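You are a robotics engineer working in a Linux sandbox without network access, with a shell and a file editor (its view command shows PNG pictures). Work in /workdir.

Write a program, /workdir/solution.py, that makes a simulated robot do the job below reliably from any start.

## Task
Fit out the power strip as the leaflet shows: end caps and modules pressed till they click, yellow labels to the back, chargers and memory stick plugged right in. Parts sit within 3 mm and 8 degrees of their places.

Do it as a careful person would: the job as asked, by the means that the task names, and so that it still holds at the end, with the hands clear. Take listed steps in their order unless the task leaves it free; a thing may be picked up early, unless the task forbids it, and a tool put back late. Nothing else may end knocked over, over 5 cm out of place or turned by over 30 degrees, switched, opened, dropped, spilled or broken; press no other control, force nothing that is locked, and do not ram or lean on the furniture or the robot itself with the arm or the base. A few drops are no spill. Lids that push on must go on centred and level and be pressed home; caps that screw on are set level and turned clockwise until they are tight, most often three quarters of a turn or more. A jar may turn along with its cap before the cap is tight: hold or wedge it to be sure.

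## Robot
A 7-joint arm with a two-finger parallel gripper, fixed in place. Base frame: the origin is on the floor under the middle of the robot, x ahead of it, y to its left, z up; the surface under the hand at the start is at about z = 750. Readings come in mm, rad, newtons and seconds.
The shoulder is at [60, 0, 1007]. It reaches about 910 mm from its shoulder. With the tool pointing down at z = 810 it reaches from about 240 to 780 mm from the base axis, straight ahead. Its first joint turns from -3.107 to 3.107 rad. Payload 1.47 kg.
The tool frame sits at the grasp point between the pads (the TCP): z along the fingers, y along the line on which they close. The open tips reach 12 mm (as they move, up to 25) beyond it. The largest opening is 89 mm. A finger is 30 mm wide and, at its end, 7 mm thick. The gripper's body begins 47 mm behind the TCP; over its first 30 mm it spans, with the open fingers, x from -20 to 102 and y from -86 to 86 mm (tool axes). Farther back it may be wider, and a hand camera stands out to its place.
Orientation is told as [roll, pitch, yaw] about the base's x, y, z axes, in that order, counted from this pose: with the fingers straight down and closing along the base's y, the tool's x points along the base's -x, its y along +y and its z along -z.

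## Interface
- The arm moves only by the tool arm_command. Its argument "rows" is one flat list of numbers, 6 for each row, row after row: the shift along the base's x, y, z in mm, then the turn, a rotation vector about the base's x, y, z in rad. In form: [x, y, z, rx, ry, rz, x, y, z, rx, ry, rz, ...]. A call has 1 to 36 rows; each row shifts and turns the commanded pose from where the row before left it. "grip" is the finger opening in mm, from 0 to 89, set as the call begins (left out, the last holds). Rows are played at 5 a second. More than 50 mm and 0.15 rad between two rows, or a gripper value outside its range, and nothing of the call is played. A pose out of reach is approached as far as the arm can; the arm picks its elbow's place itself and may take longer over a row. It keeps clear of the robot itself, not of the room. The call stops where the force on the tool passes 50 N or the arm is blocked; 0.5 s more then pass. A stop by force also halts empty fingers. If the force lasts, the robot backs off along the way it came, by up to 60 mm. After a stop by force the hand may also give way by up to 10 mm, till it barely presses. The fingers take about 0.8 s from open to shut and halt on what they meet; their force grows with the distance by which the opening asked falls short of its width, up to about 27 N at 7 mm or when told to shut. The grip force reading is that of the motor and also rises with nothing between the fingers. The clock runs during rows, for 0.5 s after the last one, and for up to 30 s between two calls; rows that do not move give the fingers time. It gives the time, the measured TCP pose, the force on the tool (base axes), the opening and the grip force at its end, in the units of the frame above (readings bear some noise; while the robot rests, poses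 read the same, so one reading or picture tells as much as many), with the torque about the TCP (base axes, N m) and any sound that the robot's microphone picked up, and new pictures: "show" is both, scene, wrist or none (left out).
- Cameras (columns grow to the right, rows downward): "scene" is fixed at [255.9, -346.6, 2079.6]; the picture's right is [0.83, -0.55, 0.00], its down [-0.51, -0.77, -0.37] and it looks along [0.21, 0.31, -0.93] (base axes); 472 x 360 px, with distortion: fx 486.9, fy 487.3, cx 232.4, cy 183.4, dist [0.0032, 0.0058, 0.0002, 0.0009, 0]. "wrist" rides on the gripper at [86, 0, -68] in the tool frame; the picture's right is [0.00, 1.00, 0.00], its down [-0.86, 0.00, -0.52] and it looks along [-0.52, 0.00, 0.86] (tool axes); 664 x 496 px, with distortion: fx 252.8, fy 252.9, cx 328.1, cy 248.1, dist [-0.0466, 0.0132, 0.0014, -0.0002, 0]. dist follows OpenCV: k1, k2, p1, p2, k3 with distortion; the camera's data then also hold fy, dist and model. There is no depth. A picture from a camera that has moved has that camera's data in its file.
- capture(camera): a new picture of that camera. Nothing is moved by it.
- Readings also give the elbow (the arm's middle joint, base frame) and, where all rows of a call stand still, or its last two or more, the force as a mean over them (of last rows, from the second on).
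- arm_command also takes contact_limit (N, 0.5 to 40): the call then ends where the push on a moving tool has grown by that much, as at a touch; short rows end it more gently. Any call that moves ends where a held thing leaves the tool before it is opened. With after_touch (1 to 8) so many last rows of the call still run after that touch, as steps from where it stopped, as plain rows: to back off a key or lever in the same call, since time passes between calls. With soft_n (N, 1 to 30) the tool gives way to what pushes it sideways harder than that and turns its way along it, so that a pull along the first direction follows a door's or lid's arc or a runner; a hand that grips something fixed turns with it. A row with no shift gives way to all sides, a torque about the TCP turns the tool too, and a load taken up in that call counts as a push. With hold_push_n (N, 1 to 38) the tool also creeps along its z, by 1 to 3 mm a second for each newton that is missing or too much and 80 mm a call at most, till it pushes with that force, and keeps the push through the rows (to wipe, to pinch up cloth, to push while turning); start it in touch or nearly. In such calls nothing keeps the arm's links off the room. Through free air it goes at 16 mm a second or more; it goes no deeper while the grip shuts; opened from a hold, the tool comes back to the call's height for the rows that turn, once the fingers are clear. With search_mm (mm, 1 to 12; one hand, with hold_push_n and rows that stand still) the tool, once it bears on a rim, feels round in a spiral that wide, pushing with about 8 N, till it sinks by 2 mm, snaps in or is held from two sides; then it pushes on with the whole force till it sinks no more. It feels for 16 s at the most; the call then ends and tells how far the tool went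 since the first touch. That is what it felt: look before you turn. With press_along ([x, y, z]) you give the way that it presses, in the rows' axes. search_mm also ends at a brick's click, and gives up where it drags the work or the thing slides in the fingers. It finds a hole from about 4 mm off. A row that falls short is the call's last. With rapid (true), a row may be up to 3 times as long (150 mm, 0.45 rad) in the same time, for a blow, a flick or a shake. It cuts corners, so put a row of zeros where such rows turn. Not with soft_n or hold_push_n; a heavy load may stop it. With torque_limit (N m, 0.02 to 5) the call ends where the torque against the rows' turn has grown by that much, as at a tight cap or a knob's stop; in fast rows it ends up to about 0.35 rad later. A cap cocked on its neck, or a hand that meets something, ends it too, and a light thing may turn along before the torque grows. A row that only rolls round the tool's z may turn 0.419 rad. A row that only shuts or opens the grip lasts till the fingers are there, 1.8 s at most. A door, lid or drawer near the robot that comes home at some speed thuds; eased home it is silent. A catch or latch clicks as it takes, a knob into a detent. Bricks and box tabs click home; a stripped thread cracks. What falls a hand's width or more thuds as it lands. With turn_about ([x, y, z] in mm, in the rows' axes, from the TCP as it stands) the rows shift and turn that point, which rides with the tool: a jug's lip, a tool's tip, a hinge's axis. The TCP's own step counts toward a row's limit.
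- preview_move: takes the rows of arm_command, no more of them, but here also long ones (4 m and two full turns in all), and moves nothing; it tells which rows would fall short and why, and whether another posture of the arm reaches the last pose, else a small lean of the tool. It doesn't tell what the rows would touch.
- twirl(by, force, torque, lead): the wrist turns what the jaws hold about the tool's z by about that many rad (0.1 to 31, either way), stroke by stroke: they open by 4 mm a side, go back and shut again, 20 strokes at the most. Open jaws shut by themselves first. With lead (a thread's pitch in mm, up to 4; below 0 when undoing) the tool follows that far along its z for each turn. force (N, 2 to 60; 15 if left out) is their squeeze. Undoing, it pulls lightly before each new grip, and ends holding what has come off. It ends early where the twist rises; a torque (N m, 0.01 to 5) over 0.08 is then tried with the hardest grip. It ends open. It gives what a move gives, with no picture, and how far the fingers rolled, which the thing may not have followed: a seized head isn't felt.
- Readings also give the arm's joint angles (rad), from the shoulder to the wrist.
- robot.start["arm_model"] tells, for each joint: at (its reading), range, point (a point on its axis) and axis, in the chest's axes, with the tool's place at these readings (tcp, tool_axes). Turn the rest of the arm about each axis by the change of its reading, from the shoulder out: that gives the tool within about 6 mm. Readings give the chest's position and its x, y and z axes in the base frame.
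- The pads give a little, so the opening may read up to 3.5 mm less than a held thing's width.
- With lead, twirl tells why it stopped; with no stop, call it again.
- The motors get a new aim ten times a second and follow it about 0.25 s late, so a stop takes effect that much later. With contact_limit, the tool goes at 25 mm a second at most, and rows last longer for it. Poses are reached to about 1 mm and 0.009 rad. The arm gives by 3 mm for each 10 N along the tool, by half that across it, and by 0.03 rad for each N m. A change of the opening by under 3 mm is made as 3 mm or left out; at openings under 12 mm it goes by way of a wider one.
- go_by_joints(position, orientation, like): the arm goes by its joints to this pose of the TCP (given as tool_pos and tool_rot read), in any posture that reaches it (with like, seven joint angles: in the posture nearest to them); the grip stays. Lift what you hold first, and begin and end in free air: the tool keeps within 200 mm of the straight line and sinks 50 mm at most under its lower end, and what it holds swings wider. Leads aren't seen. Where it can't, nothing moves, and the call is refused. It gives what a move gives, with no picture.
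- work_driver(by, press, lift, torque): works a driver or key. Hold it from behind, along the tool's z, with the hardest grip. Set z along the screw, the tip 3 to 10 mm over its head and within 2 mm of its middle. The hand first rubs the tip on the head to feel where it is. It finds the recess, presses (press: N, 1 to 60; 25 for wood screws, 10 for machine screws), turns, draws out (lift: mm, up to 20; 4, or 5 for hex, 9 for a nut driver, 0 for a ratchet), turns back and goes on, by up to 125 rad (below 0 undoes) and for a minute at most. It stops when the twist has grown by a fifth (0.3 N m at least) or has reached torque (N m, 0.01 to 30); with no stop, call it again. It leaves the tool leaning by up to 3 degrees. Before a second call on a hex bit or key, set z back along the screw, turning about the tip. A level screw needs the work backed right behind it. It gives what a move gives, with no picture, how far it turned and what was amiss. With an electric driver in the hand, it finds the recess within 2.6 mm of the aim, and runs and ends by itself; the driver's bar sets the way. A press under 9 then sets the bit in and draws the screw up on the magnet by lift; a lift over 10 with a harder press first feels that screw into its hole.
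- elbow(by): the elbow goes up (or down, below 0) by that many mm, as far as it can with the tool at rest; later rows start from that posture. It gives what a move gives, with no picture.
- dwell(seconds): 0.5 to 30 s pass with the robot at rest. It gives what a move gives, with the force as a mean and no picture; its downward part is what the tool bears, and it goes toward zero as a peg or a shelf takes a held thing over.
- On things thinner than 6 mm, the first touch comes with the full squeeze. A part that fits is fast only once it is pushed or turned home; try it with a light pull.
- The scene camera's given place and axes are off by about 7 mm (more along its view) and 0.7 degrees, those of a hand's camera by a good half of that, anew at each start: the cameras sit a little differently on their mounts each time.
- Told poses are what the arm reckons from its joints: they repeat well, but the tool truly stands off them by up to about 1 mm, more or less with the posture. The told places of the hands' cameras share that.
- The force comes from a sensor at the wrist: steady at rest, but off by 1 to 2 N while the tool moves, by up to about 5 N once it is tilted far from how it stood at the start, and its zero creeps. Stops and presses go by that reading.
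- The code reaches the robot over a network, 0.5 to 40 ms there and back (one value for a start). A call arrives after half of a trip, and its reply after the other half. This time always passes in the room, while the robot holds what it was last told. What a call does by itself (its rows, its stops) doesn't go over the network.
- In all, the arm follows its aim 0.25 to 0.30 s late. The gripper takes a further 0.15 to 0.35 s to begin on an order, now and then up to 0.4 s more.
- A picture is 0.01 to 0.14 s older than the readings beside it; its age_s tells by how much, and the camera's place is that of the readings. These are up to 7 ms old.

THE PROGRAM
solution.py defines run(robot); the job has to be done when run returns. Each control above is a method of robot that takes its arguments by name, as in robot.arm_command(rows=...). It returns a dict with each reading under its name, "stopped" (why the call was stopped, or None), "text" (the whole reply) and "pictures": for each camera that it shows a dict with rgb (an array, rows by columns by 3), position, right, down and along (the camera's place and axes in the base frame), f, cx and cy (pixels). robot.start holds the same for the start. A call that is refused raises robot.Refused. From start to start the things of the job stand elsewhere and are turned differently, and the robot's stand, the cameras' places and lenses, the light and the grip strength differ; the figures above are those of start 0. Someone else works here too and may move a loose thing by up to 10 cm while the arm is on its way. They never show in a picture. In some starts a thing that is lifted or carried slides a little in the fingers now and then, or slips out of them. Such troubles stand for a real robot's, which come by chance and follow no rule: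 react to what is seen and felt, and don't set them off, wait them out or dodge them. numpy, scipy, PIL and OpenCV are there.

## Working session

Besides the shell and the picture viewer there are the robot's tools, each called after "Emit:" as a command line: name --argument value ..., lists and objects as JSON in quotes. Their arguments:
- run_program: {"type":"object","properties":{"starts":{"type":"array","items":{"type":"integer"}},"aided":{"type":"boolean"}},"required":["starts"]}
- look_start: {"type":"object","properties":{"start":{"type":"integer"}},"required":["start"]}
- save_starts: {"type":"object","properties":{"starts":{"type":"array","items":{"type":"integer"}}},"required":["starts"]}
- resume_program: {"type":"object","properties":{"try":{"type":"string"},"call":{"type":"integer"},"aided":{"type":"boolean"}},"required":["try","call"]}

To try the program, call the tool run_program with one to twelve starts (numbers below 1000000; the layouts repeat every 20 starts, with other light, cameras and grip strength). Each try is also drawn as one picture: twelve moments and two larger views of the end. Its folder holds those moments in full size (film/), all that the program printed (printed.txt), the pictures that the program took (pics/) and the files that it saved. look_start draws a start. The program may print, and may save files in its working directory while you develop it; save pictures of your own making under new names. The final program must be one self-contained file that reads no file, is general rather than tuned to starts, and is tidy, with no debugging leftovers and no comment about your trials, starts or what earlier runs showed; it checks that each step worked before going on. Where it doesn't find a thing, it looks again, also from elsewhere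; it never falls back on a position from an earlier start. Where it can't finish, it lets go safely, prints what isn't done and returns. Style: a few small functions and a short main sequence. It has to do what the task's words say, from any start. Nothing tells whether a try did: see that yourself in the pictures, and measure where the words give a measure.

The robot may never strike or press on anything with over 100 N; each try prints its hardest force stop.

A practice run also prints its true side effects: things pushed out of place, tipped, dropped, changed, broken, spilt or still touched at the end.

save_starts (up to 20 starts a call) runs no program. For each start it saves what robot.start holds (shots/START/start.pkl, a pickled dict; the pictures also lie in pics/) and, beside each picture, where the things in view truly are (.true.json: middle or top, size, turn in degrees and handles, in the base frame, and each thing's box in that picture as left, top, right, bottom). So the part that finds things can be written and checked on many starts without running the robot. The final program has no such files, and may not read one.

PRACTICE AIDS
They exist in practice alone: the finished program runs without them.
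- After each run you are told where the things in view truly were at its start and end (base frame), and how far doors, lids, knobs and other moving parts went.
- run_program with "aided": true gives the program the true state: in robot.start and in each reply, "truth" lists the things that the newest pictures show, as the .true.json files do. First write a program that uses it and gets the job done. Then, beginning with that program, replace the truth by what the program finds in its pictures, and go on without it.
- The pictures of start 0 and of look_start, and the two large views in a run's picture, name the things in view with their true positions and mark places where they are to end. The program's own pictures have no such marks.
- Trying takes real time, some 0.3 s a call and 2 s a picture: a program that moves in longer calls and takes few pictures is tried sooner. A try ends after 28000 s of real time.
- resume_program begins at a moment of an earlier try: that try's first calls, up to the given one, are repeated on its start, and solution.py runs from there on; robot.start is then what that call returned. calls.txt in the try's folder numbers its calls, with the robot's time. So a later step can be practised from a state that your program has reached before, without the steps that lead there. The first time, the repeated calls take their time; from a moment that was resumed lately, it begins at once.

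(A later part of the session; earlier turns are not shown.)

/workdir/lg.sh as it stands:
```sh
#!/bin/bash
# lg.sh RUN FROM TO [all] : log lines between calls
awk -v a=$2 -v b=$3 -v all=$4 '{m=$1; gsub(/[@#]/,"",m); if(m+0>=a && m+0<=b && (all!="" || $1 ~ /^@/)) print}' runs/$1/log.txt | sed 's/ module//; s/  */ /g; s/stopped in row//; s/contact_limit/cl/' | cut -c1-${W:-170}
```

Emit:
run_program --starts '[120,121,122,123,125,126,127,130,136,131,129,134]' --aided true

```text
start 120: the program ran to its end; ended at 764 s after 440 calls; force stops 0; side effects: none; picture: runs/018_start120/film.png
truly, at the start (base frame, mm): power strip middle [586.0, 2.0, 771.0], turned -81.0 degrees; end cap middle [566.0, -240.0, 776.0], turned -97.0 degrees; end cap middle [566.0, -325.0, 776.0], turned -80.0 degrees; switch module middle [619.0, 327.0, 773.0], turned -80.0 degrees; white socket module middle [627.0, 249.0, 773.0], turned -90.0 degrees; orange socket module middle [610.0, 404.0, 773.0], turned -75.0 degrees; usb module middle [538.0, 288.0, 773.0], turned -87.0 degrees; network module middle [526.0, 397.0, 773.0], turned -79.0 degrees; video module middle [562.0, 229.0, 764.0], turned -104.0 degrees; blank module middle [532.0, 343.0, 773.0], turned -82.0 degrees; white charger middle [653.0, -295.0, 791.0], turned -90.0 degrees; black charger middle [653.0, -225.0, 791.0], turned -90.0 degrees; memory stick middle [653.0, -367.0, 791.0], turned -90.0 degrees; parts tray middle [599.0, 325.0, 755.0], turned -84.0 degrees
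truly, at the end (base frame, mm): power strip middle [585.0, 2.0, 771.0], turned -80.0 degrees; end cap middle [607.0, -128.0, 781.0], turned -80.0 degrees; end cap middle [563.0, 131.0, 781.0], turned -81.0 degrees; switch module middle [570.0, 93.0, 784.0], turned -80.0 degrees; white socket module middle [577.0, 48.0, 784.0], turned -80.0 degrees; orange socket module middle [585.0, 2.0, 784.0], turned -80.0 degrees; usb module middle [591.0, -32.0, 783.0], turned -80.0 degrees; network module middle [595.0, -55.0, 784.0], turned -80.0 degrees; video module middle [599.0, -78.0, 784.0], turned -80.0 degrees; blank module middle [603.0, -101.0, 783.0], turned -80.0 degrees; white charger middle [577.0, 47.0, 820.0], turned -80.0 degrees; black charger middle [585.0, 2.0, 819.0], turned -80.0 degrees; memory stick middle [591.0, -32.0, 819.0], turned -81.0 degrees; spray head middle [816.0, -236.0, 884.0], turned -71.0 degrees; spray trigger middle [826.0, -265.0, 960.0], turned to -0.0 degrees (shut 0.0, open 19.0); leaflet middle [861.0, 98.0, 883.0], turned -83.0 degrees
truly, parts that move: spray trigger turns from 0 (shut) to 19 (open) degrees: -0 at the start, -0 to -0 on the way, -0 at the end; spray nozzle turns from 0 (shut) to 90 (open) degrees: 0 at the start, 0 to 0 on the way, 0 at the end
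switch module: it is not seen in its place; looking again
blank module: the strip is not where it was; looking again
The strip is fitted out.

start 121: the program ran to its end; ended at 631 s after 389 calls; force stops 0; side effects: none; picture: runs/018_start121/film.png
truly, at the start (base frame, mm): power strip middle [620.0, 60.0, 771.0], turned -90.0 degrees; end cap middle [585.0, -225.0, 776.0], turned -84.0 degrees; end cap middle [604.0, -308.0, 776.0], turned -67.0 degrees; switch module middle [685.0, 365.0, 773.0], turned -86.0 degrees; white socket module middle [685.0, 287.0, 773.0], turned -96.0 degrees; orange socket module middle [685.0, 443.0, 773.0], turned -81.0 degrees; usb module middle [600.0, 335.0, 773.0], turned -93.0 degrees; network module middle [600.0, 445.0, 773.0], turned -85.0 degrees; video module middle [526.0, 155.0, 760.0], turned 17.0 degrees; blank module middle [600.0, 390.0, 773.0], turned -88.0 degrees; white charger middle [682.0, -259.0, 791.0], turned -77.0 degrees; black charger middle [667.0, -191.0, 791.0], turned -77.0 degrees; memory stick middle [699.0, -329.0, 791.0], turned -77.0 degrees
truly, at the end (base frame, mm): power strip middle [619.0, 60.0, 771.0], turned -90.0 degrees; end cap middle [619.0, 191.0, 781.0], turned -90.0 degrees; end cap middle [620.0, -71.0, 781.0], turned -90.0 degrees; switch module middle [619.0, 152.0, 784.0], turned -90.0 degrees; white socket module middle [619.0, 107.0, 784.0], turned -90.0 degrees; orange socket module middle [619.0, 61.0, 784.0], turned -90.0 degrees; usb module middle [620.0, 26.0, 783.0], turned -90.0 degrees; network module middle [620.0, 3.0, 784.0], turned -90.0 degrees; video module middle [620.0, -21.0, 784.0], turned -90.0 degrees; blank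 module middle [620.0, -44.0, 783.0], turned -90.0 degrees; white charger middle [619.0, 106.0, 819.0], turned -90.0 degrees; black charger middle [619.0, 61.0, 819.0], turned -90.0 degrees; memory stick middle [620.0, 26.0, 818.0], turned -90.0 degrees; spray head middle [866.0, -186.0, 884.0], turned -71.0 degrees; leaflet middle [902.0, 150.0, 883.0], turned -88.0 degrees; spray trigger middle [876.0, -215.0, 960.0], turned to -0.0 degrees (shut 0.0, open 19.0)
truly, parts that move: spray trigger turns from 0 (shut) to 19 (open) degrees: -0 at the start, -0 to -0 on the way, -0 at the end; spray nozzle turns from 0 (shut) to 90 (open) degrees: 0 at the start, 0 to 0 on the way, 0 at the end
The strip is fitted out.

start 122: the program ran to its end; ended at 688 s after 290 calls; force stops 1, the hardest at 50 N; side effects: rail switch is still touched; picture: runs/018_start122/film.png
truly, at the start (base frame, mm): power strip middle [520.0, 60.0, 771.0], turned -90.0 degrees; end cap middle [483.0, -222.0, 776.0], turned -109.0 degrees; end cap middle [465.0, -305.0, 776.0], turned -92.0 degrees; switch module middle [557.0, 379.0, 773.0], turned -91.0 degrees; white socket module middle [550.0, 301.0, 773.0], turned -101.0 degrees; orange socket module middle [563.0, 457.0, 773.0], turned -86.0 degrees; usb module middle [469.0, 356.0, 773.0], turned -98.0 degrees; network module middle [478.0, 466.0, 773.0], turned -90.0 degrees; video module middle [476.0, 297.0, 764.0], turned 82.0 degrees; blank module middle [474.0, 411.0, 773.0], turned -93.0 degrees; white charger middle [557.0, -295.0, 791.0], turned -102.0 degrees; black charger middle [572.0, -226.0, 791.0], turned -102.0 degrees; memory stick middle [541.0, -365.0, 791.0], turned -102.0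 degrees; parts tray middle [537.0, 381.0, 755.0], turned -95.0 degrees; leaflet middle [794.0, 163.0, 883.0], turned -94.0 degrees
truly, at the end (base frame, mm): power strip middle [520.0, 60.0, 771.0], turned -90.0 degrees; end cap middle [520.0, -71.0, 781.0], turned -90.0 degrees; end cap middle [520.0, 191.0, 781.0], turned -90.0 degrees; switch module middle [520.0, 152.0, 784.0], turned -90.0 degrees; white socket module middle [550.0, 301.0, 773.0], turned -101.0 degrees; usb module middle [469.0, 356.0, 773.0], turned -98.0 degrees; video module middle [476.0, 297.0, 764.0], turned 82.0 degrees; blank module middle [474.0, 411.0, 773.0], turned -93.0 degrees; white charger middle [557.0, -295.0, 791.0], turned -102.0 degrees; black charger middle [572.0, -226.0, 791.0], turned -102.0 degrees; memory stick middle [541.0, -365.0, 791.0], turned -102.0 degrees; parts tray middle [537.0, 381.0, 755.0], turned -95.0 degrees; leaflet middle [794.0, 163.0, 883.0], turned -94.0 degrees; spray bottle middle [764.0, -181.0, 850.0], turned -71.0 degrees; spray head middle [766.0, -186.0, 884.0], turned -71.0 degrees; parts tray middle [532.0, -289.0, 763.0], turned -102.0 degrees
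truly, parts that move: spray trigger turns from 0 (shut) to 19 (open) degrees: -0 at the start, -0 to -0 on the way, -0 at the end; spray nozzle turns from 0 (shut) to 90 (open) degrees: 0 at the start, 0 to 0 on the way, 0 at the end
switch module: it is not seen in its place; looking again
switch module: there is no way to take hold of it; looking again
switch module: stopped in row 2: the held thing left the tool; the commanded pose is now the measured one; looking again
switch module: the fingers missed it; looking again
switch module: the fingers missed it; looking again
switch module: the fingers missed it; looking again
switch module: the fingers missed it; looking again
switch module: stopped in row 2: the held thing left the tool; the commanded pose is now the measured one; looking again
switch module: stopped in row 2: the force on the tool passed its limit at 50 N (the readings are from after the stop); the commanded pose is now the measured one; looking again
    ^^^^^^^^^^^^^^^^^^^^^^^^^^^^^^^
RuntimeError: dev limit

start 123: the program ran to its end; ended at 926 s after 521 calls; force stops 0; side effects: none; picture: runs/018_start123/film.png
truly, at the start (base frame, mm): power strip middle [520.0, 60.0, 771.0], turned -90.0 degrees; end cap middle [518.0, -198.0, 776.0], turned -101.0 degrees; end cap middle [511.0, -282.0, 776.0], turned -84.0 degrees; switch module middle [585.0, 365.0, 773.0], turned -86.0 degrees; white socket module middle [585.0, 287.0, 773.0], turned -96.0 degrees; orange socket module middle [585.0, 443.0, 773.0], turned -81.0 degrees; usb module middle [500.0, 335.0, 773.0], turned -93.0 degrees; network module middle [500.0, 445.0, 773.0], turned -85.0 degrees; video module middle [404.0, 168.0, 760.0], turned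 -101.0 degrees; blank module middle [500.0, 390.0, 773.0], turned -88.0 degrees; white charger middle [600.0, -259.0, 791.0], turned -94.0 degrees; black charger middle [605.0, -189.0, 791.0], turned -94.0 degrees; memory stick middle [595.0, -331.0, 791.0], turned -94.0 degrees; spray head middle [766.0, -186.0, 884.0], turned -71.0 degrees; parts tray middle [575.0, -257.0, 763.0], turned -94.0 degrees; spray trigger middle [776.0, -215.0, 960.0], turned to -0.0 degrees (shut 0.0, open 19.0)
truly, at the end (base frame, mm): power strip middle [482.0, 48.0, 771.0], turned -73.0 degrees; end cap middle [521.0, -77.0, 781.0], turned -72.0 degrees; end cap middle [444.0, 173.0, 781.0], turned -73.0 degrees; switch module middle [455.0, 136.0, 784.0], turned -73.0 degrees; white socket module middle [469.0, 93.0, 784.0], turned -73.0 degrees; orange socket module middle [482.0, 49.0, 784.0], turned -73.0 degrees; usb module middle [493.0, 16.0, 784.0], turned -73.0 degrees; network module middle [500.0, -6.0, 784.0], turned -73.0 degrees; video module middle [506.0, -29.0, 785.0], turned -73.0 degrees; blank module middle [513.0, -51.0, 788.0], turned -73.0 degrees; white charger middle [600.0, -259.0, 791.0], turned -94.0 degrees; black charger middle [605.0, -189.0, 791.0], turned -94.0 degrees; memory stick middle [595.0, -331.0, 791.0], turned -94.0 degrees; parts tray middle [575.0, -257.0, 763.0], turned -94.0 degrees; spray bottle middle [764.0, -181.0, 850.0], turned -71.0 degrees; spray head middle [766.0, -186.0, 884.0], turned -71.0 degrees
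truly, parts that move: spray trigger turns from 0 (shut) to 19 (open) degrees: -0 at the start, -0 to -0 on the way, -0 at the end
network module: the fingers missed it; looking again
blank module: the strip is not where it was; looking again
blank module: the strip is not where it was; looking again
blank module: the strip is not where it was; looking again
blank module: the strip is not where it was; looking again
blank module: the strip is not where it was; looking again
blank module: the strip is not where it was; looking again
blank module: the hand met something on its way; looking again
blank module: it slipped out of the fingers; looking again
    ^^^^^^^^^^^^^^^^^^^^^^^^^^^^^^^
RuntimeError: dev limit

start 125: the program ran to its end; ended at 1069 s after 586 calls; force stops 0; side effects: none; picture: runs/018_start125/film.png
truly, at the start (base frame, mm): power strip middle [570.0, 110.0, 771.0], turned -90.0 degrees; end cap middle [513.0, -149.0, 776.0], turned -91.0 degrees; end cap middle [523.0, -233.0, 776.0], turned -74.0 degrees; switch module middle [635.0, 415.0, 773.0], turned -86.0 degrees; white socket module middle [635.0, 337.0, 773.0], turned -96.0 degrees; orange socket module middle [635.0, 493.0, 773.0], turned -81.0 degrees; usb module middle [550.0, 385.0, 773.0], turned -93.0 degrees; network module middle [550.0, 495.0, 773.0], turned -85.0 degrees; video module middle [440.0, 218.0, 760.0], turned -75.0 degrees; blank module middle [550.0, 440.0, 773.0], turned -88.0 degrees; white charger middle [606.0, -194.0, 791.0], turned -84.0 degrees; black charger middle [598.0, -124.0, 791.0], turned -84.0 degrees; memory stick middle [614.0, -265.0, 791.0], turned -84.0 degrees; parts tray middle [581.0, -197.0, 763.0],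 turned -84.0 degrees; spray head middle [816.0, -136.0, 884.0], turned -71.0 degrees; spray trigger middle [826.0, -165.0, 960.0], turned to -0.0 degrees (shut 0.0, open 19.0)
truly, at the end (base frame, mm): power strip middle [570.0, 110.0, 771.0], turned -90.0 degrees; end cap middle [570.0, -21.0, 781.0], turned -90.0 degrees; end cap middle [570.0, 241.0, 781.0], turned -90.0 degrees; switch module middle [570.0, 202.0, 784.0], turned -90.0 degrees; white socket module middle [570.0, 156.0, 784.0], turned -90.0 degrees; orange socket module middle [570.0, 111.0, 784.0], turned -90.0 degrees; usb module middle [571.0, 76.0, 783.0], turned -90.0 degrees; network module middle [571.0, 53.0, 785.0], turned -90.0 degrees; video module middle [570.0, 29.0, 784.0], turned -90.0 degrees; blank module middle [571.0, 6.0, 783.0], turned -90.0 degrees; white charger middle [606.0, -194.0, 791.0], turned -84.0 degrees; black charger middle [598.0, -124.0, 791.0], turned -84.0 degrees; parts tray middle [581.0, -197.0, 763.0], turned -84.0 degrees; spray bottle middle [814.0, -131.0, 850.0], turned -71.0 degrees; spray head middle [816.0, -136.0, 884.0], turned -71.0 degrees; leaflet middle [864.0, 222.0, 883.0], turned -92.0 degrees
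truly, parts that move: spray trigger turns from 0 (shut) to 19 (open) degrees: -0 at the start, -0 to -0 on the way, -0 at the end
blank module: it slipped out of the fingers; looking again
blank module: the strip is not where it was; looking again
blank module: the strip is not where it was; looking again
blank module: the strip is not where it was; looking again
blank module: the strip is not where it was; looking again
blank module: the strip is not where it was; looking again
blank module: the strip is not where it was; looking again
blank module: the strip is not where it was; looking again
blank module: the strip is not where it was; looking again
    ^^^^^^^^^^^^^^^^^^^^^^^^^^^^^^^
RuntimeError: dev limit

start 126: the program ran to its end; ended at 590 s after 250 calls; force stops 0; side effects: none; picture: runs/018_start126/film.png
truly, at the start (base frame, mm): power strip middle [520.0, 110.0, 771.0], turned -90.0 degrees; end cap middle [520.0, -131.0, 776.0], turned -99.0 degrees; end cap middle [517.0, -216.0, 776.0], turned -82.0 degrees; switch module middle [585.0, 415.0, 773.0], turned -86.0 degrees; white socket module middle [585.0, 337.0, 773.0], turned -96.0 degrees; orange socket module middle [585.0, 493.0, 773.0], turned -81.0 degrees; usb module middle [500.0, 385.0, 773.0], turned -93.0 degrees; network module middle [500.0, 495.0, 773.0], turned -85.0 degrees; video module middle [422.0, 226.0, 760.0], turned 83.0 degrees; blank module middle [500.0, 440.0, 773.0], turned -88.0 degrees; white charger middle [605.0, -190.0, 791.0], turned -92.0 degrees; black charger middle [608.0, -120.0, 791.0], turned -92.0 degrees; memory stick middle [602.0, -262.0, 791.0], turned -92.0 degrees
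truly, at the end (base frame, mm): power strip middle [520.0, 110.0, 771.0], turned -90.0 degrees; end cap middle [520.0, -21.0, 781.0], turned -90.0 degrees; end cap middle [520.0, 241.0, 781.0], turned -90.0 degrees; switch module middle [520.0, 202.0, 784.0], turned -90.0 degrees; white socket module middle [522.0, 158.0, 810.0], turned -137.0 degrees; orange socket module middle [585.0, 493.0, 773.0], turned -81.0 degrees; usb module middle [500.0, 385.0, 773.0], turned -93.0 degrees; network module middle [500.0, 495.0, 773.0], turned -85.0 degrees; video module middle [422.0, 226.0, 760.0], turned 83.0 degrees; blank module middle [500.0, 440.0, 773.0], turned -88.0 degrees; white charger middle [605.0, -190.0, 791.0], turned -92.0 degrees; black charger middle [608.0, -120.0, 791.0], turned -92.0 degrees; memory stick middle [602.0, -262.0, 791.0], turned -92.0 degrees; leaflet middle [790.0, 177.0, 883.0], turned -91.0 degrees; parts tray middle [580.0, -189.0, 763.0], turned -92.0 degrees; parts tray middle [565.0, 415.0, 755.0], turned -90.0 degrees
truly, parts that move: spray trigger turns from 0 (shut) to 19 (open) degrees: -0 at the start, -0 to -0 on the way, -0 at the end; spray nozzle turns from 0 (shut) to 90 (open) degrees: 0 at the start, 0 to 0 on the way, 0 at the end
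white socket module: it slipped out of the fingers; looking again
white socket module: it slipped out of the fingers; looking again
white socket module: it can't be found; looking again
white socket module: it can't be found; looking again
white socket module: there is no way to take hold of it; looking again
white socket module: there is no way to take hold of it; looking again
white socket module: there is no way to take hold of it; looking again
white socket module: there is no way to take hold of it; looking again
white socket module: there is no way to take hold of it; looking again
    ^^^^^^^^^^^^^^^^^^^^^^^^^^^^^^^
RuntimeError: dev limit

start 127: the program ran to its end; ended at 691 s after 425 calls; force stops 0; side effects: none; picture: runs/018_start127/film.png
truly, at the start (base frame, mm): power strip middle [520.0, 10.0, 771.0], turned -90.0 degrees; end cap middle [484.0, -272.0, 776.0], turned -104.0 degrees; end cap middle [473.0, -356.0, 776.0], turned -87.0 degrees; switch module middle [585.0, 315.0, 773.0], turned -86.0 degrees; white socket module middle [585.0, 237.0, 773.0], turned -96.0 degrees; orange socket module middle [585.0, 393.0, 773.0], turned -81.0 degrees; usb module middle [500.0, 285.0, 773.0], turned -93.0 degrees; network module middle [500.0, 395.0, 773.0], turned -85.0 degrees; video module middle [382.0, 255.0, 760.0], turned 150.0 degrees; blank module middle [500.0, 340.0, 773.0], turned -88.0 degrees; white charger middle [563.0, -337.0, 791.0], turned -97.0 degrees; black charger middle [572.0, -268.0, 791.0], turned -97.0 degrees; memory stick middle [554.0, -409.0, 791.0], turned -97.0 degrees; parts tray middle [565.0, 315.0, 755.0], turned -90.0 degrees
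truly, at the end (base frame, mm): power strip middle [520.0, 10.0, 771.0], turned -90.0 degrees; end cap middle [520.0, -121.0, 781.0], turned -90.0 degrees; end cap middle [520.0, 141.0, 781.0], turned -90.0 degrees; switch module middle [520.0, 102.0, 784.0], turned -90.0 degrees; white socket module middle [520.0, 56.0, 784.0], turned -90.0 degrees; orange socket module middle [520.0, 11.0, 784.0], turned -90.0 degrees; usb module middle [520.0, -24.0, 783.0], turned -90.0 degrees; network module middle [520.0, -47.0, 784.0], turned -90.0 degrees; video module middle [520.0, -71.0, 784.0], turned -90.0 degrees; blank module middle [520.0, -94.0, 783.0], turned -90.0 degrees; white charger middle [520.0, 57.0, 819.0], turned -90.0 degrees; black charger middle [520.0, 10.0, 819.0], turned -90.0 degrees; memory stick middle [521.0, -24.0, 818.0], turned -90.0 degrees; spray head middle [766.0, -236.0, 884.0], turned -71.0 degrees; leaflet middle [817.0, 68.0, 883.0], turned -97.0 degrees; spray bottle middle [764.0, -231.0, 850.0], turned -71.0 degrees
truly, parts that move: spray nozzle turns from 0 (shut) to 90 (open) degrees: 0 at the start, 0 to 0 on the way, 0 at the end
blank module: the strip is not where it was; looking again
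blank module: the strip is not where it was; looking again
The strip is fitted out.

start 130: the program ran to its end; ended at 841 s after 390 calls; force stops 0; side effects: rail switch is still touched; picture: runs/018_start130/film.png
truly, at the start (base frame, mm): power strip middle [570.0, 110.0, 771.0], turned -90.0 degrees; end cap middle [543.0, -143.0, 776.0], turned -113.0 degrees; end cap middle [519.0, -225.0, 776.0], turned -96.0 degrees; switch module middle [635.0, 415.0, 773.0], turned -86.0 degrees; white socket module middle [635.0, 337.0, 773.0], turned -96.0 degrees; orange socket module middle [635.0, 493.0, 773.0], turned -81.0 degrees; usb module middle [550.0, 385.0, 773.0], turned -93.0 degrees; network module middle [550.0, 495.0, 773.0], turned -85.0 degrees; video module middle [450.0, 176.0, 760.0], turned -62.0 degrees; blank module middle [550.0, 440.0, 773.0], turned -88.0 degrees; white charger middle [611.0, -220.0, 791.0], turned -106.0 degrees; black charger middle [631.0, -153.0, 791.0], turned -106.0 degrees; memory stick middle [592.0, -289.0, 791.0], turned -106.0 degrees; parts tray middle [587.0, -213.0, 763.0], turned -106.0 degrees; spray head middle [816.0, -136.0, 884.0], turned -71.0 degrees; spray trigger middle [826.0, -165.0, 960.0], turned to -0.0 degrees (shut 0.0, open 19.0)
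truly, at the end (base frame, mm): power strip middle [567.0, 109.0, 771.0], turned -89.0 degrees; end cap middle [565.0, 240.0, 781.0], turned -89.0 degrees; end cap middle [570.0, -22.0, 781.0], turned -89.0 degrees; switch module middle [566.0, 202.0, 784.0], turned -89.0 degrees; white socket module middle [635.0, 337.0, 773.0], turned -96.0 degrees; orange socket module middle [635.0, 493.0, 773.0], turned -81.0 degrees; usb module middle [550.0, 385.0, 773.0], turned -93.0 degrees; network module middle [550.0, 495.0, 773.0], turned -85.0 degrees; video module middle [450.0, 176.0, 760.0], turned -62.0 degrees; blank module middle [550.0, 440.0, 773.0], turned -88.0 degrees; white charger middle [611.0, -220.0, 791.0], turned -106.0 degrees; black charger middle [631.0, -153.0, 791.0], turned -106.0 degrees; memory stick middle [592.0, -289.0, 791.0], turned -106.0 degrees; parts tray middle [615.0, 415.0, 755.0], turned -90.0 degrees; leaflet middle [877.0, 167.0, 883.0], turned -100.0 degrees; spray bottle middle [814.0, -131.0, 850.0], turned -71.0 degrees
truly, parts that move: spray trigger turns from 0 (shut) to 19 (open) degrees: -0 at the start, -0 to -0 on the way, -0 at the end
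switch module: it is not seen in its place; looking again
switch module: it is not seen in its place; looking again
switch module: it is not seen in its place; looking again
switch module: it is not seen in its place; looking again
switch module: it is not seen in its place; looking again
switch module: stopped in row 2: the held thing left the tool; the commanded pose is now the measured one; looking again
switch module: stopped in row 2: the held thing left the tool; the commanded pose is now the measured one; looking again
switch module: stopped in row 2: the held thing left the tool; the commanded pose is now the measured one; looking again
switch module: stopped in row 2: the held thing left the tool; the commanded pose is now the measured one; looking again
    ^^^^^^^^^^^^^^^^^^^^^^^^^^^^^^^
RuntimeError: dev limit

start 136: the program ran to its end; ended at 781 s after 355 calls; force stops 0; side effects: rail switch is still touched; picture: runs/018_start136/film.png
truly, at the start (base frame, mm): power strip middle [620.0, -40.0, 771.0], turned -90.0 degrees; end cap middle [599.0, -330.0, 776.0], turned -104.0 degrees; end cap middle [588.0, -414.0, 776.0], turned -87.0 degrees; switch module middle [685.0, 265.0, 773.0], turned -86.0 degrees; white socket module middle [685.0, 187.0, 773.0], turned -96.0 degrees; orange socket module middle [685.0, 343.0, 773.0], turned -81.0 degrees; usb module middle [600.0, 235.0, 773.0], turned -93.0 degrees; network module middle [600.0, 345.0, 773.0], turned -85.0 degrees; video module middle [535.0, 78.0, 760.0], turned 5.0 degrees; blank module middle [600.0, 290.0, 773.0], turned -88.0 degrees; white charger middle [678.0, -396.0, 791.0], turned -97.0 degrees; black charger middle [687.0, -326.0, 791.0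], turned -97.0 degrees; memory stick middle [669.0, -467.0, 791.0], turned -97.0 degrees; parts tray middle [665.0, 265.0, 755.0], turned -90.0 degrees
truly, at the end (base frame, mm): power strip middle [620.0, -40.0, 771.0], turned -90.0 degrees; end cap middle [621.0, 91.0, 781.0], turned -90.0 degrees; end cap middle [620.0, -171.0, 781.0], turned -90.0 degrees; switch module middle [620.0, 52.0, 784.0], turned -90.0 degrees; white socket module middle [685.0, 187.0, 773.0], turned -96.0 degrees; orange socket module middle [685.0, 343.0, 773.0], turned -81.0 degrees; usb module middle [600.0, 235.0, 773.0], turned -93.0 degrees; network module middle [600.0, 345.0, 773.0], turned -85.0 degrees; video module middle [535.0, 78.0, 760.0], turned 5.0 degrees; blank module middle [600.0, 290.0, 773.0], turned -88.0 degrees; white charger middle [678.0, -396.0, 791.0], turned -97.0 degrees; black charger middle [687.0, -326.0, 791.0], turned -97.0 degrees; memory stick middle [669.0, -467.0, 791.0], turned -97.0 degrees; parts tray middle [665.0, 265.0, 755.0], turned -90.0 degrees; leaflet middle [911.0, 42.0, 883.0], turned -84.0 degrees; spray bottle middle [864.0, -281.0, 850.0], turned -71.0 degrees
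truly, parts that move: spray nozzle turns from 0 (shut) to 90 (open) degrees: 0 at the start, 0 to 0 on the way, 0 at the end
switch module: it is not seen in its place; looking again
switch module: stopped in row 2: the held thing left the tool; the commanded pose is now the measured one; looking again
switch module: stopped in row 2: the held thing left the tool; the commanded pose is now the measured one; looking again
switch module: stopped in row 2: the held thing left the tool; the commanded pose is now the measured one; looking again
switch module: stopped in row 2: the held thing left the tool; the commanded pose is now the measured one; looking again
switch module: stopped in row 2: the held thing left the tool; the commanded pose is now the measured one; looking again
switch module: stopped in row 2: the held thing left the tool; the commanded pose is now the measured one; looking again
switch module: stopped in row 2: the held thing left the tool; the commanded pose is now the measured one; looking again
switch module: stopped in row 2: the held thing left the tool; the commanded pose is now the measured one; looking again
    ^^^^^^^^^^^^^^^^^^^^^^^^^^^^^^^
RuntimeError: dev limit

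start 131: the program ran to its end; ended at 972 s after 486 calls; force stops 0; side effects: rail video is still touched; picture: runs/018_start131/film.png
truly, at the start (base frame, mm): power strip middle [547.0, 0.0, 771.0], turned 101.0 degrees; end cap middle [511.0, -244.0, 776.0], turned -101.0 degrees; end cap middle [505.0, -329.0, 776.0], turned -84.0 degrees; switch module middle [585.0, 315.0, 773.0], turned -86.0 degrees; white socket module middle [585.0, 237.0, 773.0], turned -96.0 degrees; orange socket module middle [585.0, 393.0, 773.0], turned -81.0 degrees; usb module middle [500.0, 285.0, 773.0], turned -93.0 degrees; network module middle [500.0, 395.0, 773.0], turned -85.0 degrees; video module middle [421.0, 242.0, 760.0], turned -174.0 degrees; blank module middle [500.0, 340.0, 773.0], turned -88.0 degrees; white charger middle [594.0, -306.0, 791.0], turned -94.0 degrees; black charger middle [599.0, -236.0, 791.0], turned -94.0 degrees; memory stick middle [589.0, -377.0, 791.0], turned -94.0 degrees; parts tray middle [565.0, 315.0, 755.0], turned -90.0 degrees; leaflet middle [799.0, 73.0, 883.0], turned -89.0 degrees
truly, at the end (base frame, mm): power strip middle [476.0, 193.0, 779.0], turned 161.0 degrees; end cap middle [352.0, 236.0, 795.0], turned 161.0 degrees; end cap middle [600.0, 149.0, 784.0], turned 161.0 degrees; switch module middle [563.0, 161.0, 789.0], turned 161.0 degrees; white socket module middle [520.0, 176.0, 790.0], turned 161.0 degrees; orange socket module middle [477.0, 192.0, 792.0], turned 161.0 degrees; usb module middle [444.0, 203.0, 794.0], turned 161.0 degrees; network module middle [422.0, 211.0, 795.0], turned 161.0 degrees; video module middle [406.0, 215.0, 829.0], turned 166.0 degrees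; blank module middle [378.0, 226.0, 797.0], turned 162.0 degrees; white charger middle [594.0, -306.0, 791.0], turned -94.0 degrees; black charger middle [599.0, -236.0, 791.0], turned -94.0 degrees; memory stick middle [589.0, -377.0, 791.0], turned -94.0 degrees; parts tray middle [565.0, 319.0, 755.0], turned -90.0 degrees; leaflet middle [799.0, 73.0, 883.0], turned -89.0 degrees
truly, parts that move: spray trigger turns from 0 (shut) to 19 (open) degrees: -0 at the start, -0 to -0 on the way, -0 at the end; spray nozzle turns from 0 (shut) to 90 (open) degrees: 0 at the start, 0 to 0 on the way, 0 at the end
blank module: the strip is not where it was; looking again
blank module: it slipped out of the fingers; looking again
blank module: the strip is not where it was; looking again
blank module: the strip can't be found; looking again
blank module: the fingers met something beside it; looking again
blank module: the fingers met something beside it; looking again
blank module: the strip is not where it was; looking again
blank module: the strip is not where it was; looking again
blank module: the hand met something on its way; looking again
    ^^^^^^^^^^^^^^^^^^^^^^^^^^^^^^^
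RuntimeError: dev limit

start 129: the program ran to its end; ended at 377 s after 181 calls; force stops 0; side effects: rail switch is still touched; picture: runs/018_start129/film.png
truly, at the start (base frame, mm): power strip middle [540.0, -30.0, 771.0], turned -99.0 degrees; end cap middle [509.0, -300.0, 776.0], turned -109.0 degrees; end cap middle [491.0, -383.0, 776.0], turned -92.0 degrees; switch module middle [561.0, 311.0, 773.0], turned -76.0 degrees; white socket module middle [575.0, 235.0, 773.0], turned -86.0 degrees; orange socket module middle [547.0, 388.0, 773.0], turned -70.0 degrees; usb module middle [483.0, 266.0, 773.0], turned -83.0 degrees; network module middle [463.0, 375.0, 773.0], turned -75.0 degrees; video module middle [414.0, 178.0, 760.0], turned 0.0 degrees; blank module middle [473.0, 320.0, 773.0], turned -78.0 degrees; white charger middle [583.0, -371.0, 791.0], turned -102.0 degrees; black charger middle [597.0, -303.0, 791.0], turned -102.0 degrees; memory stick middle [568.0, -442.0, 791.0], turned -102.0 degrees; spray head middle [766.0, -286.0, 884.0], turned -71.0 degrees; leaflet middle [812.0, 22.0, 883.0], turned -87.0 degrees; spray trigger middle [776.0, -315.0, 960.0], turned to -0.0 degrees (shut 0.0, open 19.0)
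truly, at the end (base frame, mm): power strip middle [539.0, -30.0, 771.0], turned -99.0 degrees; end cap middle [518.0, -159.0, 781.0], turned -99.0 degrees; end cap middle [560.0, 99.0, 781.0], turned -99.0 degrees; switch module middle [556.0, 62.0, 811.0], turned -99.0 degrees; white socket module middle [575.0, 235.0, 773.0], turned -86.0 degrees; orange socket module middle [547.0, 388.0, 773.0], turned -70.0 degrees; usb module middle [483.0, 266.0, 773.0], turned -83.0 degrees; network module middle [463.0, 375.0, 773.0], turned -75.0 degrees; video module middle [414.0, 178.0, 760.0], turned 0.0 degrees; blank module middle [473.0, 320.0, 773.0], turned -78.0 degrees; white charger middle [583.0, -371.0, 791.0], turned -102.0 degrees; black charger middle [597.0, -303.0, 791.0], turned -102.0 degrees; memory stick middle [568.0, -442.0, 791.0], turned -102.0 degrees; leaflet middle [812.0, 22.0, 883.0], turned -87.0 degrees; parts tray middle [541.0, 308.0, 755.0], turned -79.0 degrees; spray bottle middle [764.0, -281.0, 850.0], turned -71.0 degrees
truly, parts that move: spray trigger turns from 0 (shut) to 19 (open) degrees: -0 at the start, -0 to -0 on the way, -0 at the end
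switch module: it is not seen in its place; looking again
switch module: it won't go in; looking again
switch module: the hand met something on its way; looking again
switch module: the hand met something on its way; looking again
switch module: the hand met something on its way; looking again
switch module: the hand met something on its way; looking again
switch module: the hand met something on its way; looking again
switch module: the hand met something on its way; looking again
switch module: the hand met something on its way; looking again
    ^^^^^^^^^^^^^^^^^^^^^^^^^^^^^^^
RuntimeError: dev limit

start 134: the program ran to its end; ended at 611 s after 362 calls; force stops 0; side effects: none; picture: runs/018_start134/film.png
truly, at the start (base frame, mm): power strip middle [570.0, 60.0, 771.0], turned -90.0 degrees; end cap middle [507.0, -211.0, 776.0], turned -91.0 degrees; end cap middle [515.0, -296.0, 776.0], turned -74.0 degrees; switch module middle [635.0, 365.0, 773.0], turned -86.0 degrees; white socket module middle [635.0, 287.0, 773.0], turned -96.0 degrees; orange socket module middle [635.0, 443.0, 773.0], turned -81.0 degrees; usb module middle [550.0, 335.0, 773.0], turned -93.0 degrees; network module middle [550.0, 445.0, 773.0], turned -85.0 degrees; video module middle [431.0, 311.0, 760.0], turned 160.0 degrees; blank module middle [550.0, 390.0, 773.0], turned -88.0 degrees; white charger middle [599.0, -257.0, 791.0], turned -84.0 degrees; black charger middle [592.0, -187.0, 791.0], turned -84.0 degrees; memory stick middle [606.0, -329.0, 791.0], turned -84.0 degrees; parts tray middle [574.0, -260.0, 763.0], turned -84.0 degrees; spray head middle [816.0, -186.0, 884.0], turned -71.0 degrees; spray trigger middle [826.0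, -215.0, 960.0], turned to -0.0 degrees (shut 0.0, open 19.0)
truly, at the end (base frame, mm): power strip middle [570.0, 60.0, 771.0], turned -90.0 degrees; end cap middle [570.0, -71.0, 781.0], turned -90.0 degrees; end cap middle [570.0, 191.0, 781.0], turned -90.0 degrees; switch module middle [570.0, 152.0, 784.0], turned -90.0 degrees; white socket module middle [570.0, 106.0, 784.0], turned -90.0 degrees; orange socket module middle [570.0, 61.0, 784.0], turned -90.0 degrees; usb module middle [570.0, 26.0, 783.0], turned -90.0 degrees; network module middle [570.0, 3.0, 784.0], turned -90.0 degrees; video module middle [570.0, -21.0, 784.0], turned -90.0 degrees; blank module middle [570.0, -44.0, 784.0], turned -90.0 degrees; white charger middle [570.0, 106.0, 819.0], turned -90.0 degrees; black charger middle [570.0, 61.0, 819.0], turned -90.0 degrees; memory stick middle [570.0, 26.0, 819.0], turned -90.0 degrees; spray head middle [816.0, -186.0, 884.0], turned -71.0 degrees; spray bottle middle [814.0, -181.0, 850.0], turned -71.0 degrees; leaflet middle [863.0, 171.0, 883.0], turned -89.0 degrees
truly, parts that move: spray trigger turns from 0 (shut) to 19 (open) degrees: -0 at the start, -0 to -0 on the way, -0 at the end
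The strip is fitted out.
```

```bash
cd /workdir; f() { W=175 ./lg.sh 018_start$1 $2 $3 | grep -v 'found \(white\|orange\|usb\|net\|video\|mem\|black\|blank\)'; }; echo 122; f 122 70 150; echo 136; f 136 70 125; echo 129; f 129 68 135
```

```text
122
@77 inserted switch True over seat -0.75 room 2.01
@81 track strip 0.7 0.74 [-0.25 0.26 -0.18] -180.0
@81 check switch 0.78 [184.37 -0.27 0.05] at [519.8 152.9 784.3] yaw -90 tilt 0 ERR [-0.2 0.9 0.3] dyaw 0.2 ttilt 0
@81 TROUBLE it is not seen in its place
@100 strip 0.8 [519.92 60.19 750.35]
@100 found switch 0.8 at [518. -0.2 774.5] yaw -180 tilt 171 ERR [ -2. -152.2 -9.5] dyaw -89.6 ttilt 0
@100 TROUBLE there is no way to take hold of it
@119 strip 0.81 [520.22 60.39 750.05]
@119 found switch 0.74 at [520. 152.8 784.2] yaw -90 tilt 1 ERR [0. 0.8 0.2] dyaw 0.2 ttilt 0
@133 TROUBLE  2: the held thing left the tool; the commanded pose is now the measured one
136
@74 held switch 0.69 at [618.4 51.3 838.6] yaw -89 tilt 1 ERR [ 0.4 -0.7 0.6] dyaw -0.3 ttilt 0 moved [ 1.31 -0.08 0.5 ] [ 0.1 1.45 -0.11]
@74 track strip 0.85 0.85 [ 1.56 0.66 -0.02] 0.04
@84 inserted switch True over seat -0.91 room 1.25
@88 track strip 0.68 0.68 [-0.03 -0.08 -0.31] 179.98
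@88 check switch 0.76 [184.45 -0.3 0.53] at [620. 52.3 785.5] yaw -90 tilt 1 ERR [0. 0.3 1.5] dyaw 0.4 ttilt 0
@88 TROUBLE it is not seen in its place
@107 strip 0.84 [619.18 -40.58 750.39]
@107 found switch 0.71 at [619.9 52. 784.5] yaw -90 tilt 0 ERR [-0.1 0. 0.5] dyaw 0.5 ttilt 0
@121 TROUBLE  2: the held thing left the tool; the commanded pose is now the measured one
129
@76 inserted switch True over seat -0.81 room 2.11
@80 track strip 0.69 0.71 [-0.57 -0.15 -0.06] 180.0
@80 check switch 0.75 [184.59 -0.05 0.28] at [554.3 62. 784.7] yaw -100 tilt 0 ERR [-0.7 1. 0.7] dyaw -0.9 ttilt 0
@80 TROUBLE it is not seen in its place
@99 strip 0.7 [541.42 -27.4 749.87]
@99 found switch 0.69 at [554.8 62.2 784.2] yaw -100 tilt 1 ERR [-0.2 1.2 0.2] dyaw -1.0 ttilt 0
@101 close switch 0.75 at [554.7 62.4 784.8] yaw -100 tilt 1 ERR [-0.3 1.4 0.8] dyaw -0.9 ttilt 0
@101 grasp switch seat w 45 tcp [ 0.1 0. 54. ] z [ 0. 0. -1.] x [-1. 0. -0.]
@108 held switch 0.64 at [ 523.4 -117.8 838. ] yaw 80 tilt 1 ERR [0.4 0.2 1. ] dyaw -0.9 ttilt 1 moved [ 0.06 -0.15 -0.18] [ 0.03 0.89 -0.04]
@108 track strip 0.72 0.72 [ 1.34 -2.25 0.06] 0.22
@114 inserted switch False over seat 28.57 room 31.51
@118 held switch 0.66 at [ 525. -119.8 838.4] yaw 80 tilt 0 ERR [0. 1.2 1.4] dyaw -0.8 ttilt 1 moved [-0.48 -0.06 -0.21] [-0.01 -0.22 0.05]
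@118 track strip 0.72 0.72 [-0.13 0.16 0.01] -0.0
@124 inserted switch False over seat 28.38 room 30.95
@128 held switch 0.67 at [ 525.1 -119.6 837. ] yaw 80 tilt 0 ERR [0.1 1.4 0. ] dyaw -0.7 ttilt 1 moved [-0.27 -0.05 1.2 ] [-0.08 0.48 0.06]
@128 track strip 0.71 0.71 [ 0.27 -0.16 -0.02] 0.01
@134 inserted switch False over seat 29.21 room 33.05
```

```bash
cd /workdir; f() { W=165 ./lg.sh 018_start$1 $2 $3 | grep -v 'found \(white\|mem\|black\)'; }; echo 131; f 131 255 486 | cut -c1-150
```

```text
131
@257 track strip 0.73 0.73 [-0.38 -0.17 0.08] 0.24
@257 check blank 0.69 [ 1.1 -0.56 10.73] at [527.7 102.5 794.1] yaw 101 tilt 0 ERR [-0.3 0.5 -1.9] dyaw 0.2 ttilt 1
@268 pressed blank True over seat 1.28
@271 track strip 0.54 0.54 [0.24 0.18 0.2 ] -0.01
@271 TROUBLE the strip is not where it was
@290 strip 0.84 [546.9 -1.4 749.92]
@290 found blank 0.88 at [529.4 98.5 785.4] yaw 101 tilt 9 ERR [ 1.4 -2.5 1.4] dyaw 0.2 ttilt 0
@292 close blank 0.76 at [529.7 98.1 784.4] yaw 102 tilt 9 ERR [ 1.7 -2.9 0.4] dyaw 1.2 ttilt 0
@292 grasp blank [370.8 391.66 750. ] w 45 tcp [ 0.65 0. 61.71] z [-0.34 0. -0.94] x [-0.94 0. 0.34]
@299 TROUBLE it slipped out of the fingers
@319 strip 0.58 [494.62 189.32 757.71]
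@319 found blank 0.82 at [397.1 224.3 798.9] yaw 161 tilt 5 ERR [ 1.1 -0.7 -0.1] dyaw -0.2 ttilt 7
@337 pressed blank False over seat 9.55
@340 track strip 0.23 0.35 [ 3.89 -4.16 0.13] 5.63
@340 TROUBLE the strip is not where it was
@359 strip 0.51 [494.71 191.08 753.72]
@359 TROUBLE the strip can't be found
@378 strip 0.56 [496.26 190.54 759.68]
@378 found blank 0.85 at [392.6 217.8 794.3] yaw 166 tilt 9 ERR [-1.4 -1.2 -0.7] dyaw 1.2 ttilt 7
@380 not at its place blank 0.64 at [392.6 217.8 794.3] yaw 166 tilt 9 ERR [-1.4 -1.2 -0.7] dyaw 1.2 ttilt 7
@380 close blank 0.64 at [391.3 218.2 794.1] yaw 166 tilt 9 ERR [-2.7 -0.8 -0.9] dyaw 1.1 ttilt 7
@380 grasp blank seat w 45 tcp [ 5.85 0. 54. ] z [ 0. 0. -1.] x [-1. 0. -0.]
@383 TROUBLE the fingers met something beside it
@403 strip 0.69 [493.67 190.33 753.49]
@403 found blank 0.89 at [392.1 218. 793.6] yaw 165 tilt 10 ERR [-1.9 0. -1.4] dyaw 0.1 ttilt 7
@405 close blank 0.74 at [392.4 217.3 793.8] yaw 163 tilt 10 ERR [-1.6 -0.7 -1.2] dyaw -1.8 ttilt 7
@405 grasp blank seat w 22 tcp [-0. -4.94 61.77] z [ 0. 0.17 -0.98] x [-0. -0.98 -0.17]
@408 TROUBLE the fingers met something beside it
@428 strip 0.6 [492.72 191.14 751.75]
@428 found blank 0.89 at [394.8 217.9 794.9] yaw 165 tilt 7 ERR [ 0.8 -0.1 -0.1] dyaw -0.3 ttilt 7
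@430 close blank 0.77 at [394.7 217.9 795.4] yaw 165 tilt 7 ERR [ 0.7 -0.1 0.4] dyaw 0.2 ttilt 7
@430 grasp blank seat w 45 tcp [-0.15 0. 57. ] z [ 0. 0. -1.] x [-1. 0. -0.]
@437 held blank 0.31 at [393.3 216.2 840.4] yaw 165 tilt 3 ERR [ 5.3 -0.8 1.4] dyaw 1.2 ttilt 12 moved [-0.78 -0. -1.4 ] [-0.03 -2.61 0.03]
@437 track strip 0.11 0.19 [-18.09 -2.61 -0.01] 0.79
@437 TROUBLE the strip is not where it was
@444 held blank 0.34 at [395.4 218.1 832.4] yaw 165 tilt 7 ERR [ 4.4 -0.9 2.4] dyaw 0.3 ttilt 11 moved [-0.09 -0.05 0.04] [-0.07 -0.54 0.06]
@470 strip 0.56 [490.07 190.72 760.2 ]
@470 found blank 0.8 at [392.6 220.3 797.4] yaw 165 tilt 8 ERR [0.6 0.3 1.4] dyaw -0.3 ttilt 7
@472 not at its place blank 0.66 at [392.6 220.3 797.4] yaw 165 tilt 8 ERR [0.6 0.3 1.4] dyaw -0.3 ttilt 7
@472 close blank 0.66 at [392. 220.5 796.7] yaw 163 tilt 8 ERR [0. 0.5 0.7] dyaw -1.8 ttilt 7
@472 grasp blank seat w 45 tcp [-0.15 0. 57. ] z [ 0. 0. -1.] x [-1. 0. -0.]
@480 held blank 0.27 at [391.3 219.4 837. ] yaw 163 tilt 4 ERR [ 5.3 -1.6 2. ] dyaw 0.5 ttilt 12 moved [1.12 0.13 2.64] [ 0.07 3.96 -0.04]
@480 track strip 0.09 0.19 [-16.72 -3.05 -0.02] -3.48
@480 TROUBLE the strip is not where it was
@485 held blank 0.12 at [392.1 220.2 831.7] yaw 163 tilt 7 ERR [14.1 -4.8 34.7] dyaw 1.1 ttilt 7 moved [ 2.3 -0.16 1.17] [-0.04 5.25 0.04]
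@486 TROUBLE the hand met something on its way
```

```bash
cd /workdir; f() { W=165 ./lg.sh 018_start$1 $2 $3 | grep -v 'found \(white\|mem\|black\)'; }; echo 123; f 123 160 200 | cut -c1-150;  f 123 440 521 | cut -c1-150; echo 126; W=150 ./lg.sh 018_start126 80 250 | grep 'white socket\|TROUBLE\|strip'
```

```text
123
@176 strip 0.81 [520.4 61.57 749.01]
@176 found blank 1.01 at [500.7 390.7 771.7] yaw -88 tilt 1 ERR [ 0.7 0.7 -1.3] dyaw -0.3 ttilt 0
@176 found video 0.92 at [404.8 169.4 759.1] yaw -100 tilt 85 ERR [ 0.8 1.4 -0.9] dyaw 0.7 ttilt 85
@176 found network 0.78 at [567.3 429. 772.2] yaw -86 tilt 0 ERR [ 0.3 1. -0.8] dyaw 0.3 ttilt 0
@180 close network 0.83 at [567.8 428.2 772.4] yaw -86 tilt 0 ERR [ 0.8 0.2 -0.6] dyaw -0.1 ttilt 0
@180 grasp network seat w 45 tcp [ 5.85 0. 54. ] z [ 0. 0. -1.] x [-1. 0. -0.]
@187 held network 0.84 at [521.9 3.6 835.6] yaw -90 tilt 2 ERR [ 0.9 -0.4 -2.4] dyaw 0.1 ttilt 1 moved [0.94 0.12 0.27] [0.06 2.24 0.01]
@187 track strip 0.73 0.73 [-0.14 -1.18 0.2 ] -0.37
@451 pressed blank False over seat 1.65
@454 track strip 0.49 0.51 [-0.31 -1.1 0.06] 0.07
@454 TROUBLE the strip is not where it was
@473 strip 0.76 [521.48 60.05 748.49]
@473 found blank 0.89 at [521.4 -42.8 782.7] yaw -90 tilt 0 ERR [ 1.4 1.2 -0.3] dyaw 0.2 ttilt 0
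@485 pressed blank False over seat 1.65
@488 track strip 0.51 0.52 [-0.42 -0.95 -0.01] -0.04
@488 TROUBLE the strip is not where it was
@507 strip 0.75 [520.94 59.34 748.64]
@507 found blank 0.91 at [521.3 -46.2 780.4] yaw -90 tilt 8 ERR [ 1.3 -2.2 -2.6] dyaw -0.1 ttilt 0
@509 close blank 0.79 at [521.7 -44.3 780.9] yaw -91 tilt 8 ERR [ 1.7 -0.3 -2.1] dyaw -0.7 ttilt 0
@509 grasp blank [ 406.64 -237.15 750. ] w 45 tcp [ 2.9 -0. 59.91] z [ 0.34 -0. -0.94] x [ 0.94 -0. 0.34]
@516 TROUBLE the hand met something on its way
@521 TROUBLE it slipped out of the fingers
126
@80 close white socket 0.86 at [585. 336.9 772.3] yaw -96 tilt 0 ERR [-0. -0.1 -0.7] dyaw -0.2 ttilt 0
@80 grasp white socket seat w 45 tcp [ 0.1 0. 54. ] z [ 0. 0. -1.] x [-1. 0. -0.]
@86 TROUBLE it slipped out of the fingers
@106 strip 0.88 [520.39 110.52 749.66]
@106 found white socket 0.7 at [455.1 162.3 772.1] yaw -87 tilt 11 ERR [ 0.1 0.3 -0.9] dyaw 0.2 ttilt 13
@108 close white socket 0.83 at [455.4 161.3 772.2] yaw -88 tilt 11 ERR [ 0.4 -0.7 -0.8] dyaw -0.5 ttilt 13
@108 grasp white socket seat w 45 tcp [ 0.1 0. 57. ] z [ 0. 0. -1.] x [-1. 0. -0.]
@115 held white socket 0.65 at [521.1 157.1 836.2] yaw -90 tilt 0 ERR [ 1.1 -0.9 -0.8] dyaw 0.7 ttilt 2 moved [0.19 0.74 0.37] [-0.13 -0.28 0.19]
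@115 track strip 0.84 0.84 [-0.02 0.07 0.08] -0.01
@116 TROUBLE it slipped out of the fingers
@136 strip 0.71 [520.39 110.45 749.62]
@136 TROUBLE it can't be found
@155 strip 0.75 [520.72 110.03 749.61]
@155 TROUBLE it can't be found
@174 strip 0.76 [521.31 110.33 749.29]
@174 found white socket 0.78 at [523. 158.8 810.1] yaw -114 tilt 49 ERR [1. 0.8 0.1] dyaw 22.7 ttilt 48
@174 TROUBLE there is no way to take hold of it
@193 strip 0.75 [521.23 110.54 749.42]
@193 found white socket 0.75 at [523. 158.7 809.3] yaw -114 tilt 49 ERR [ 1. 0.7 -0.7] dyaw 22.8 ttilt 48
@193 TROUBLE there is no way to take hold of it
@212 strip 0.74 [520.37 110.23 749.63]
@212 found white socket 0.76 at [523.1 158.6 809.3] yaw -114 tilt 49 ERR [ 1.1 0.6 -0.7] dyaw 22.7 ttilt 48
@212 TROUBLE there is no way to take hold of it
@231 strip 0.76 [520.56 110.36 749.76]
@231 found white socket 0.76 at [523. 158.6 809.3] yaw -114 tilt 49 ERR [ 1. 0.6 -0.7] dyaw 22.7 ttilt 48
@231 TROUBLE there is no way to take hold of it
@250 strip 0.76 [520.68 110.5 749.52]
@250 found white socket 0.78 at [522.9 158.6 809.5] yaw -114 tilt 49 ERR [ 0.9 0.6 -0.5] dyaw 22.8 ttilt 48
@250 TROUBLE there is no way to take hold of it
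```

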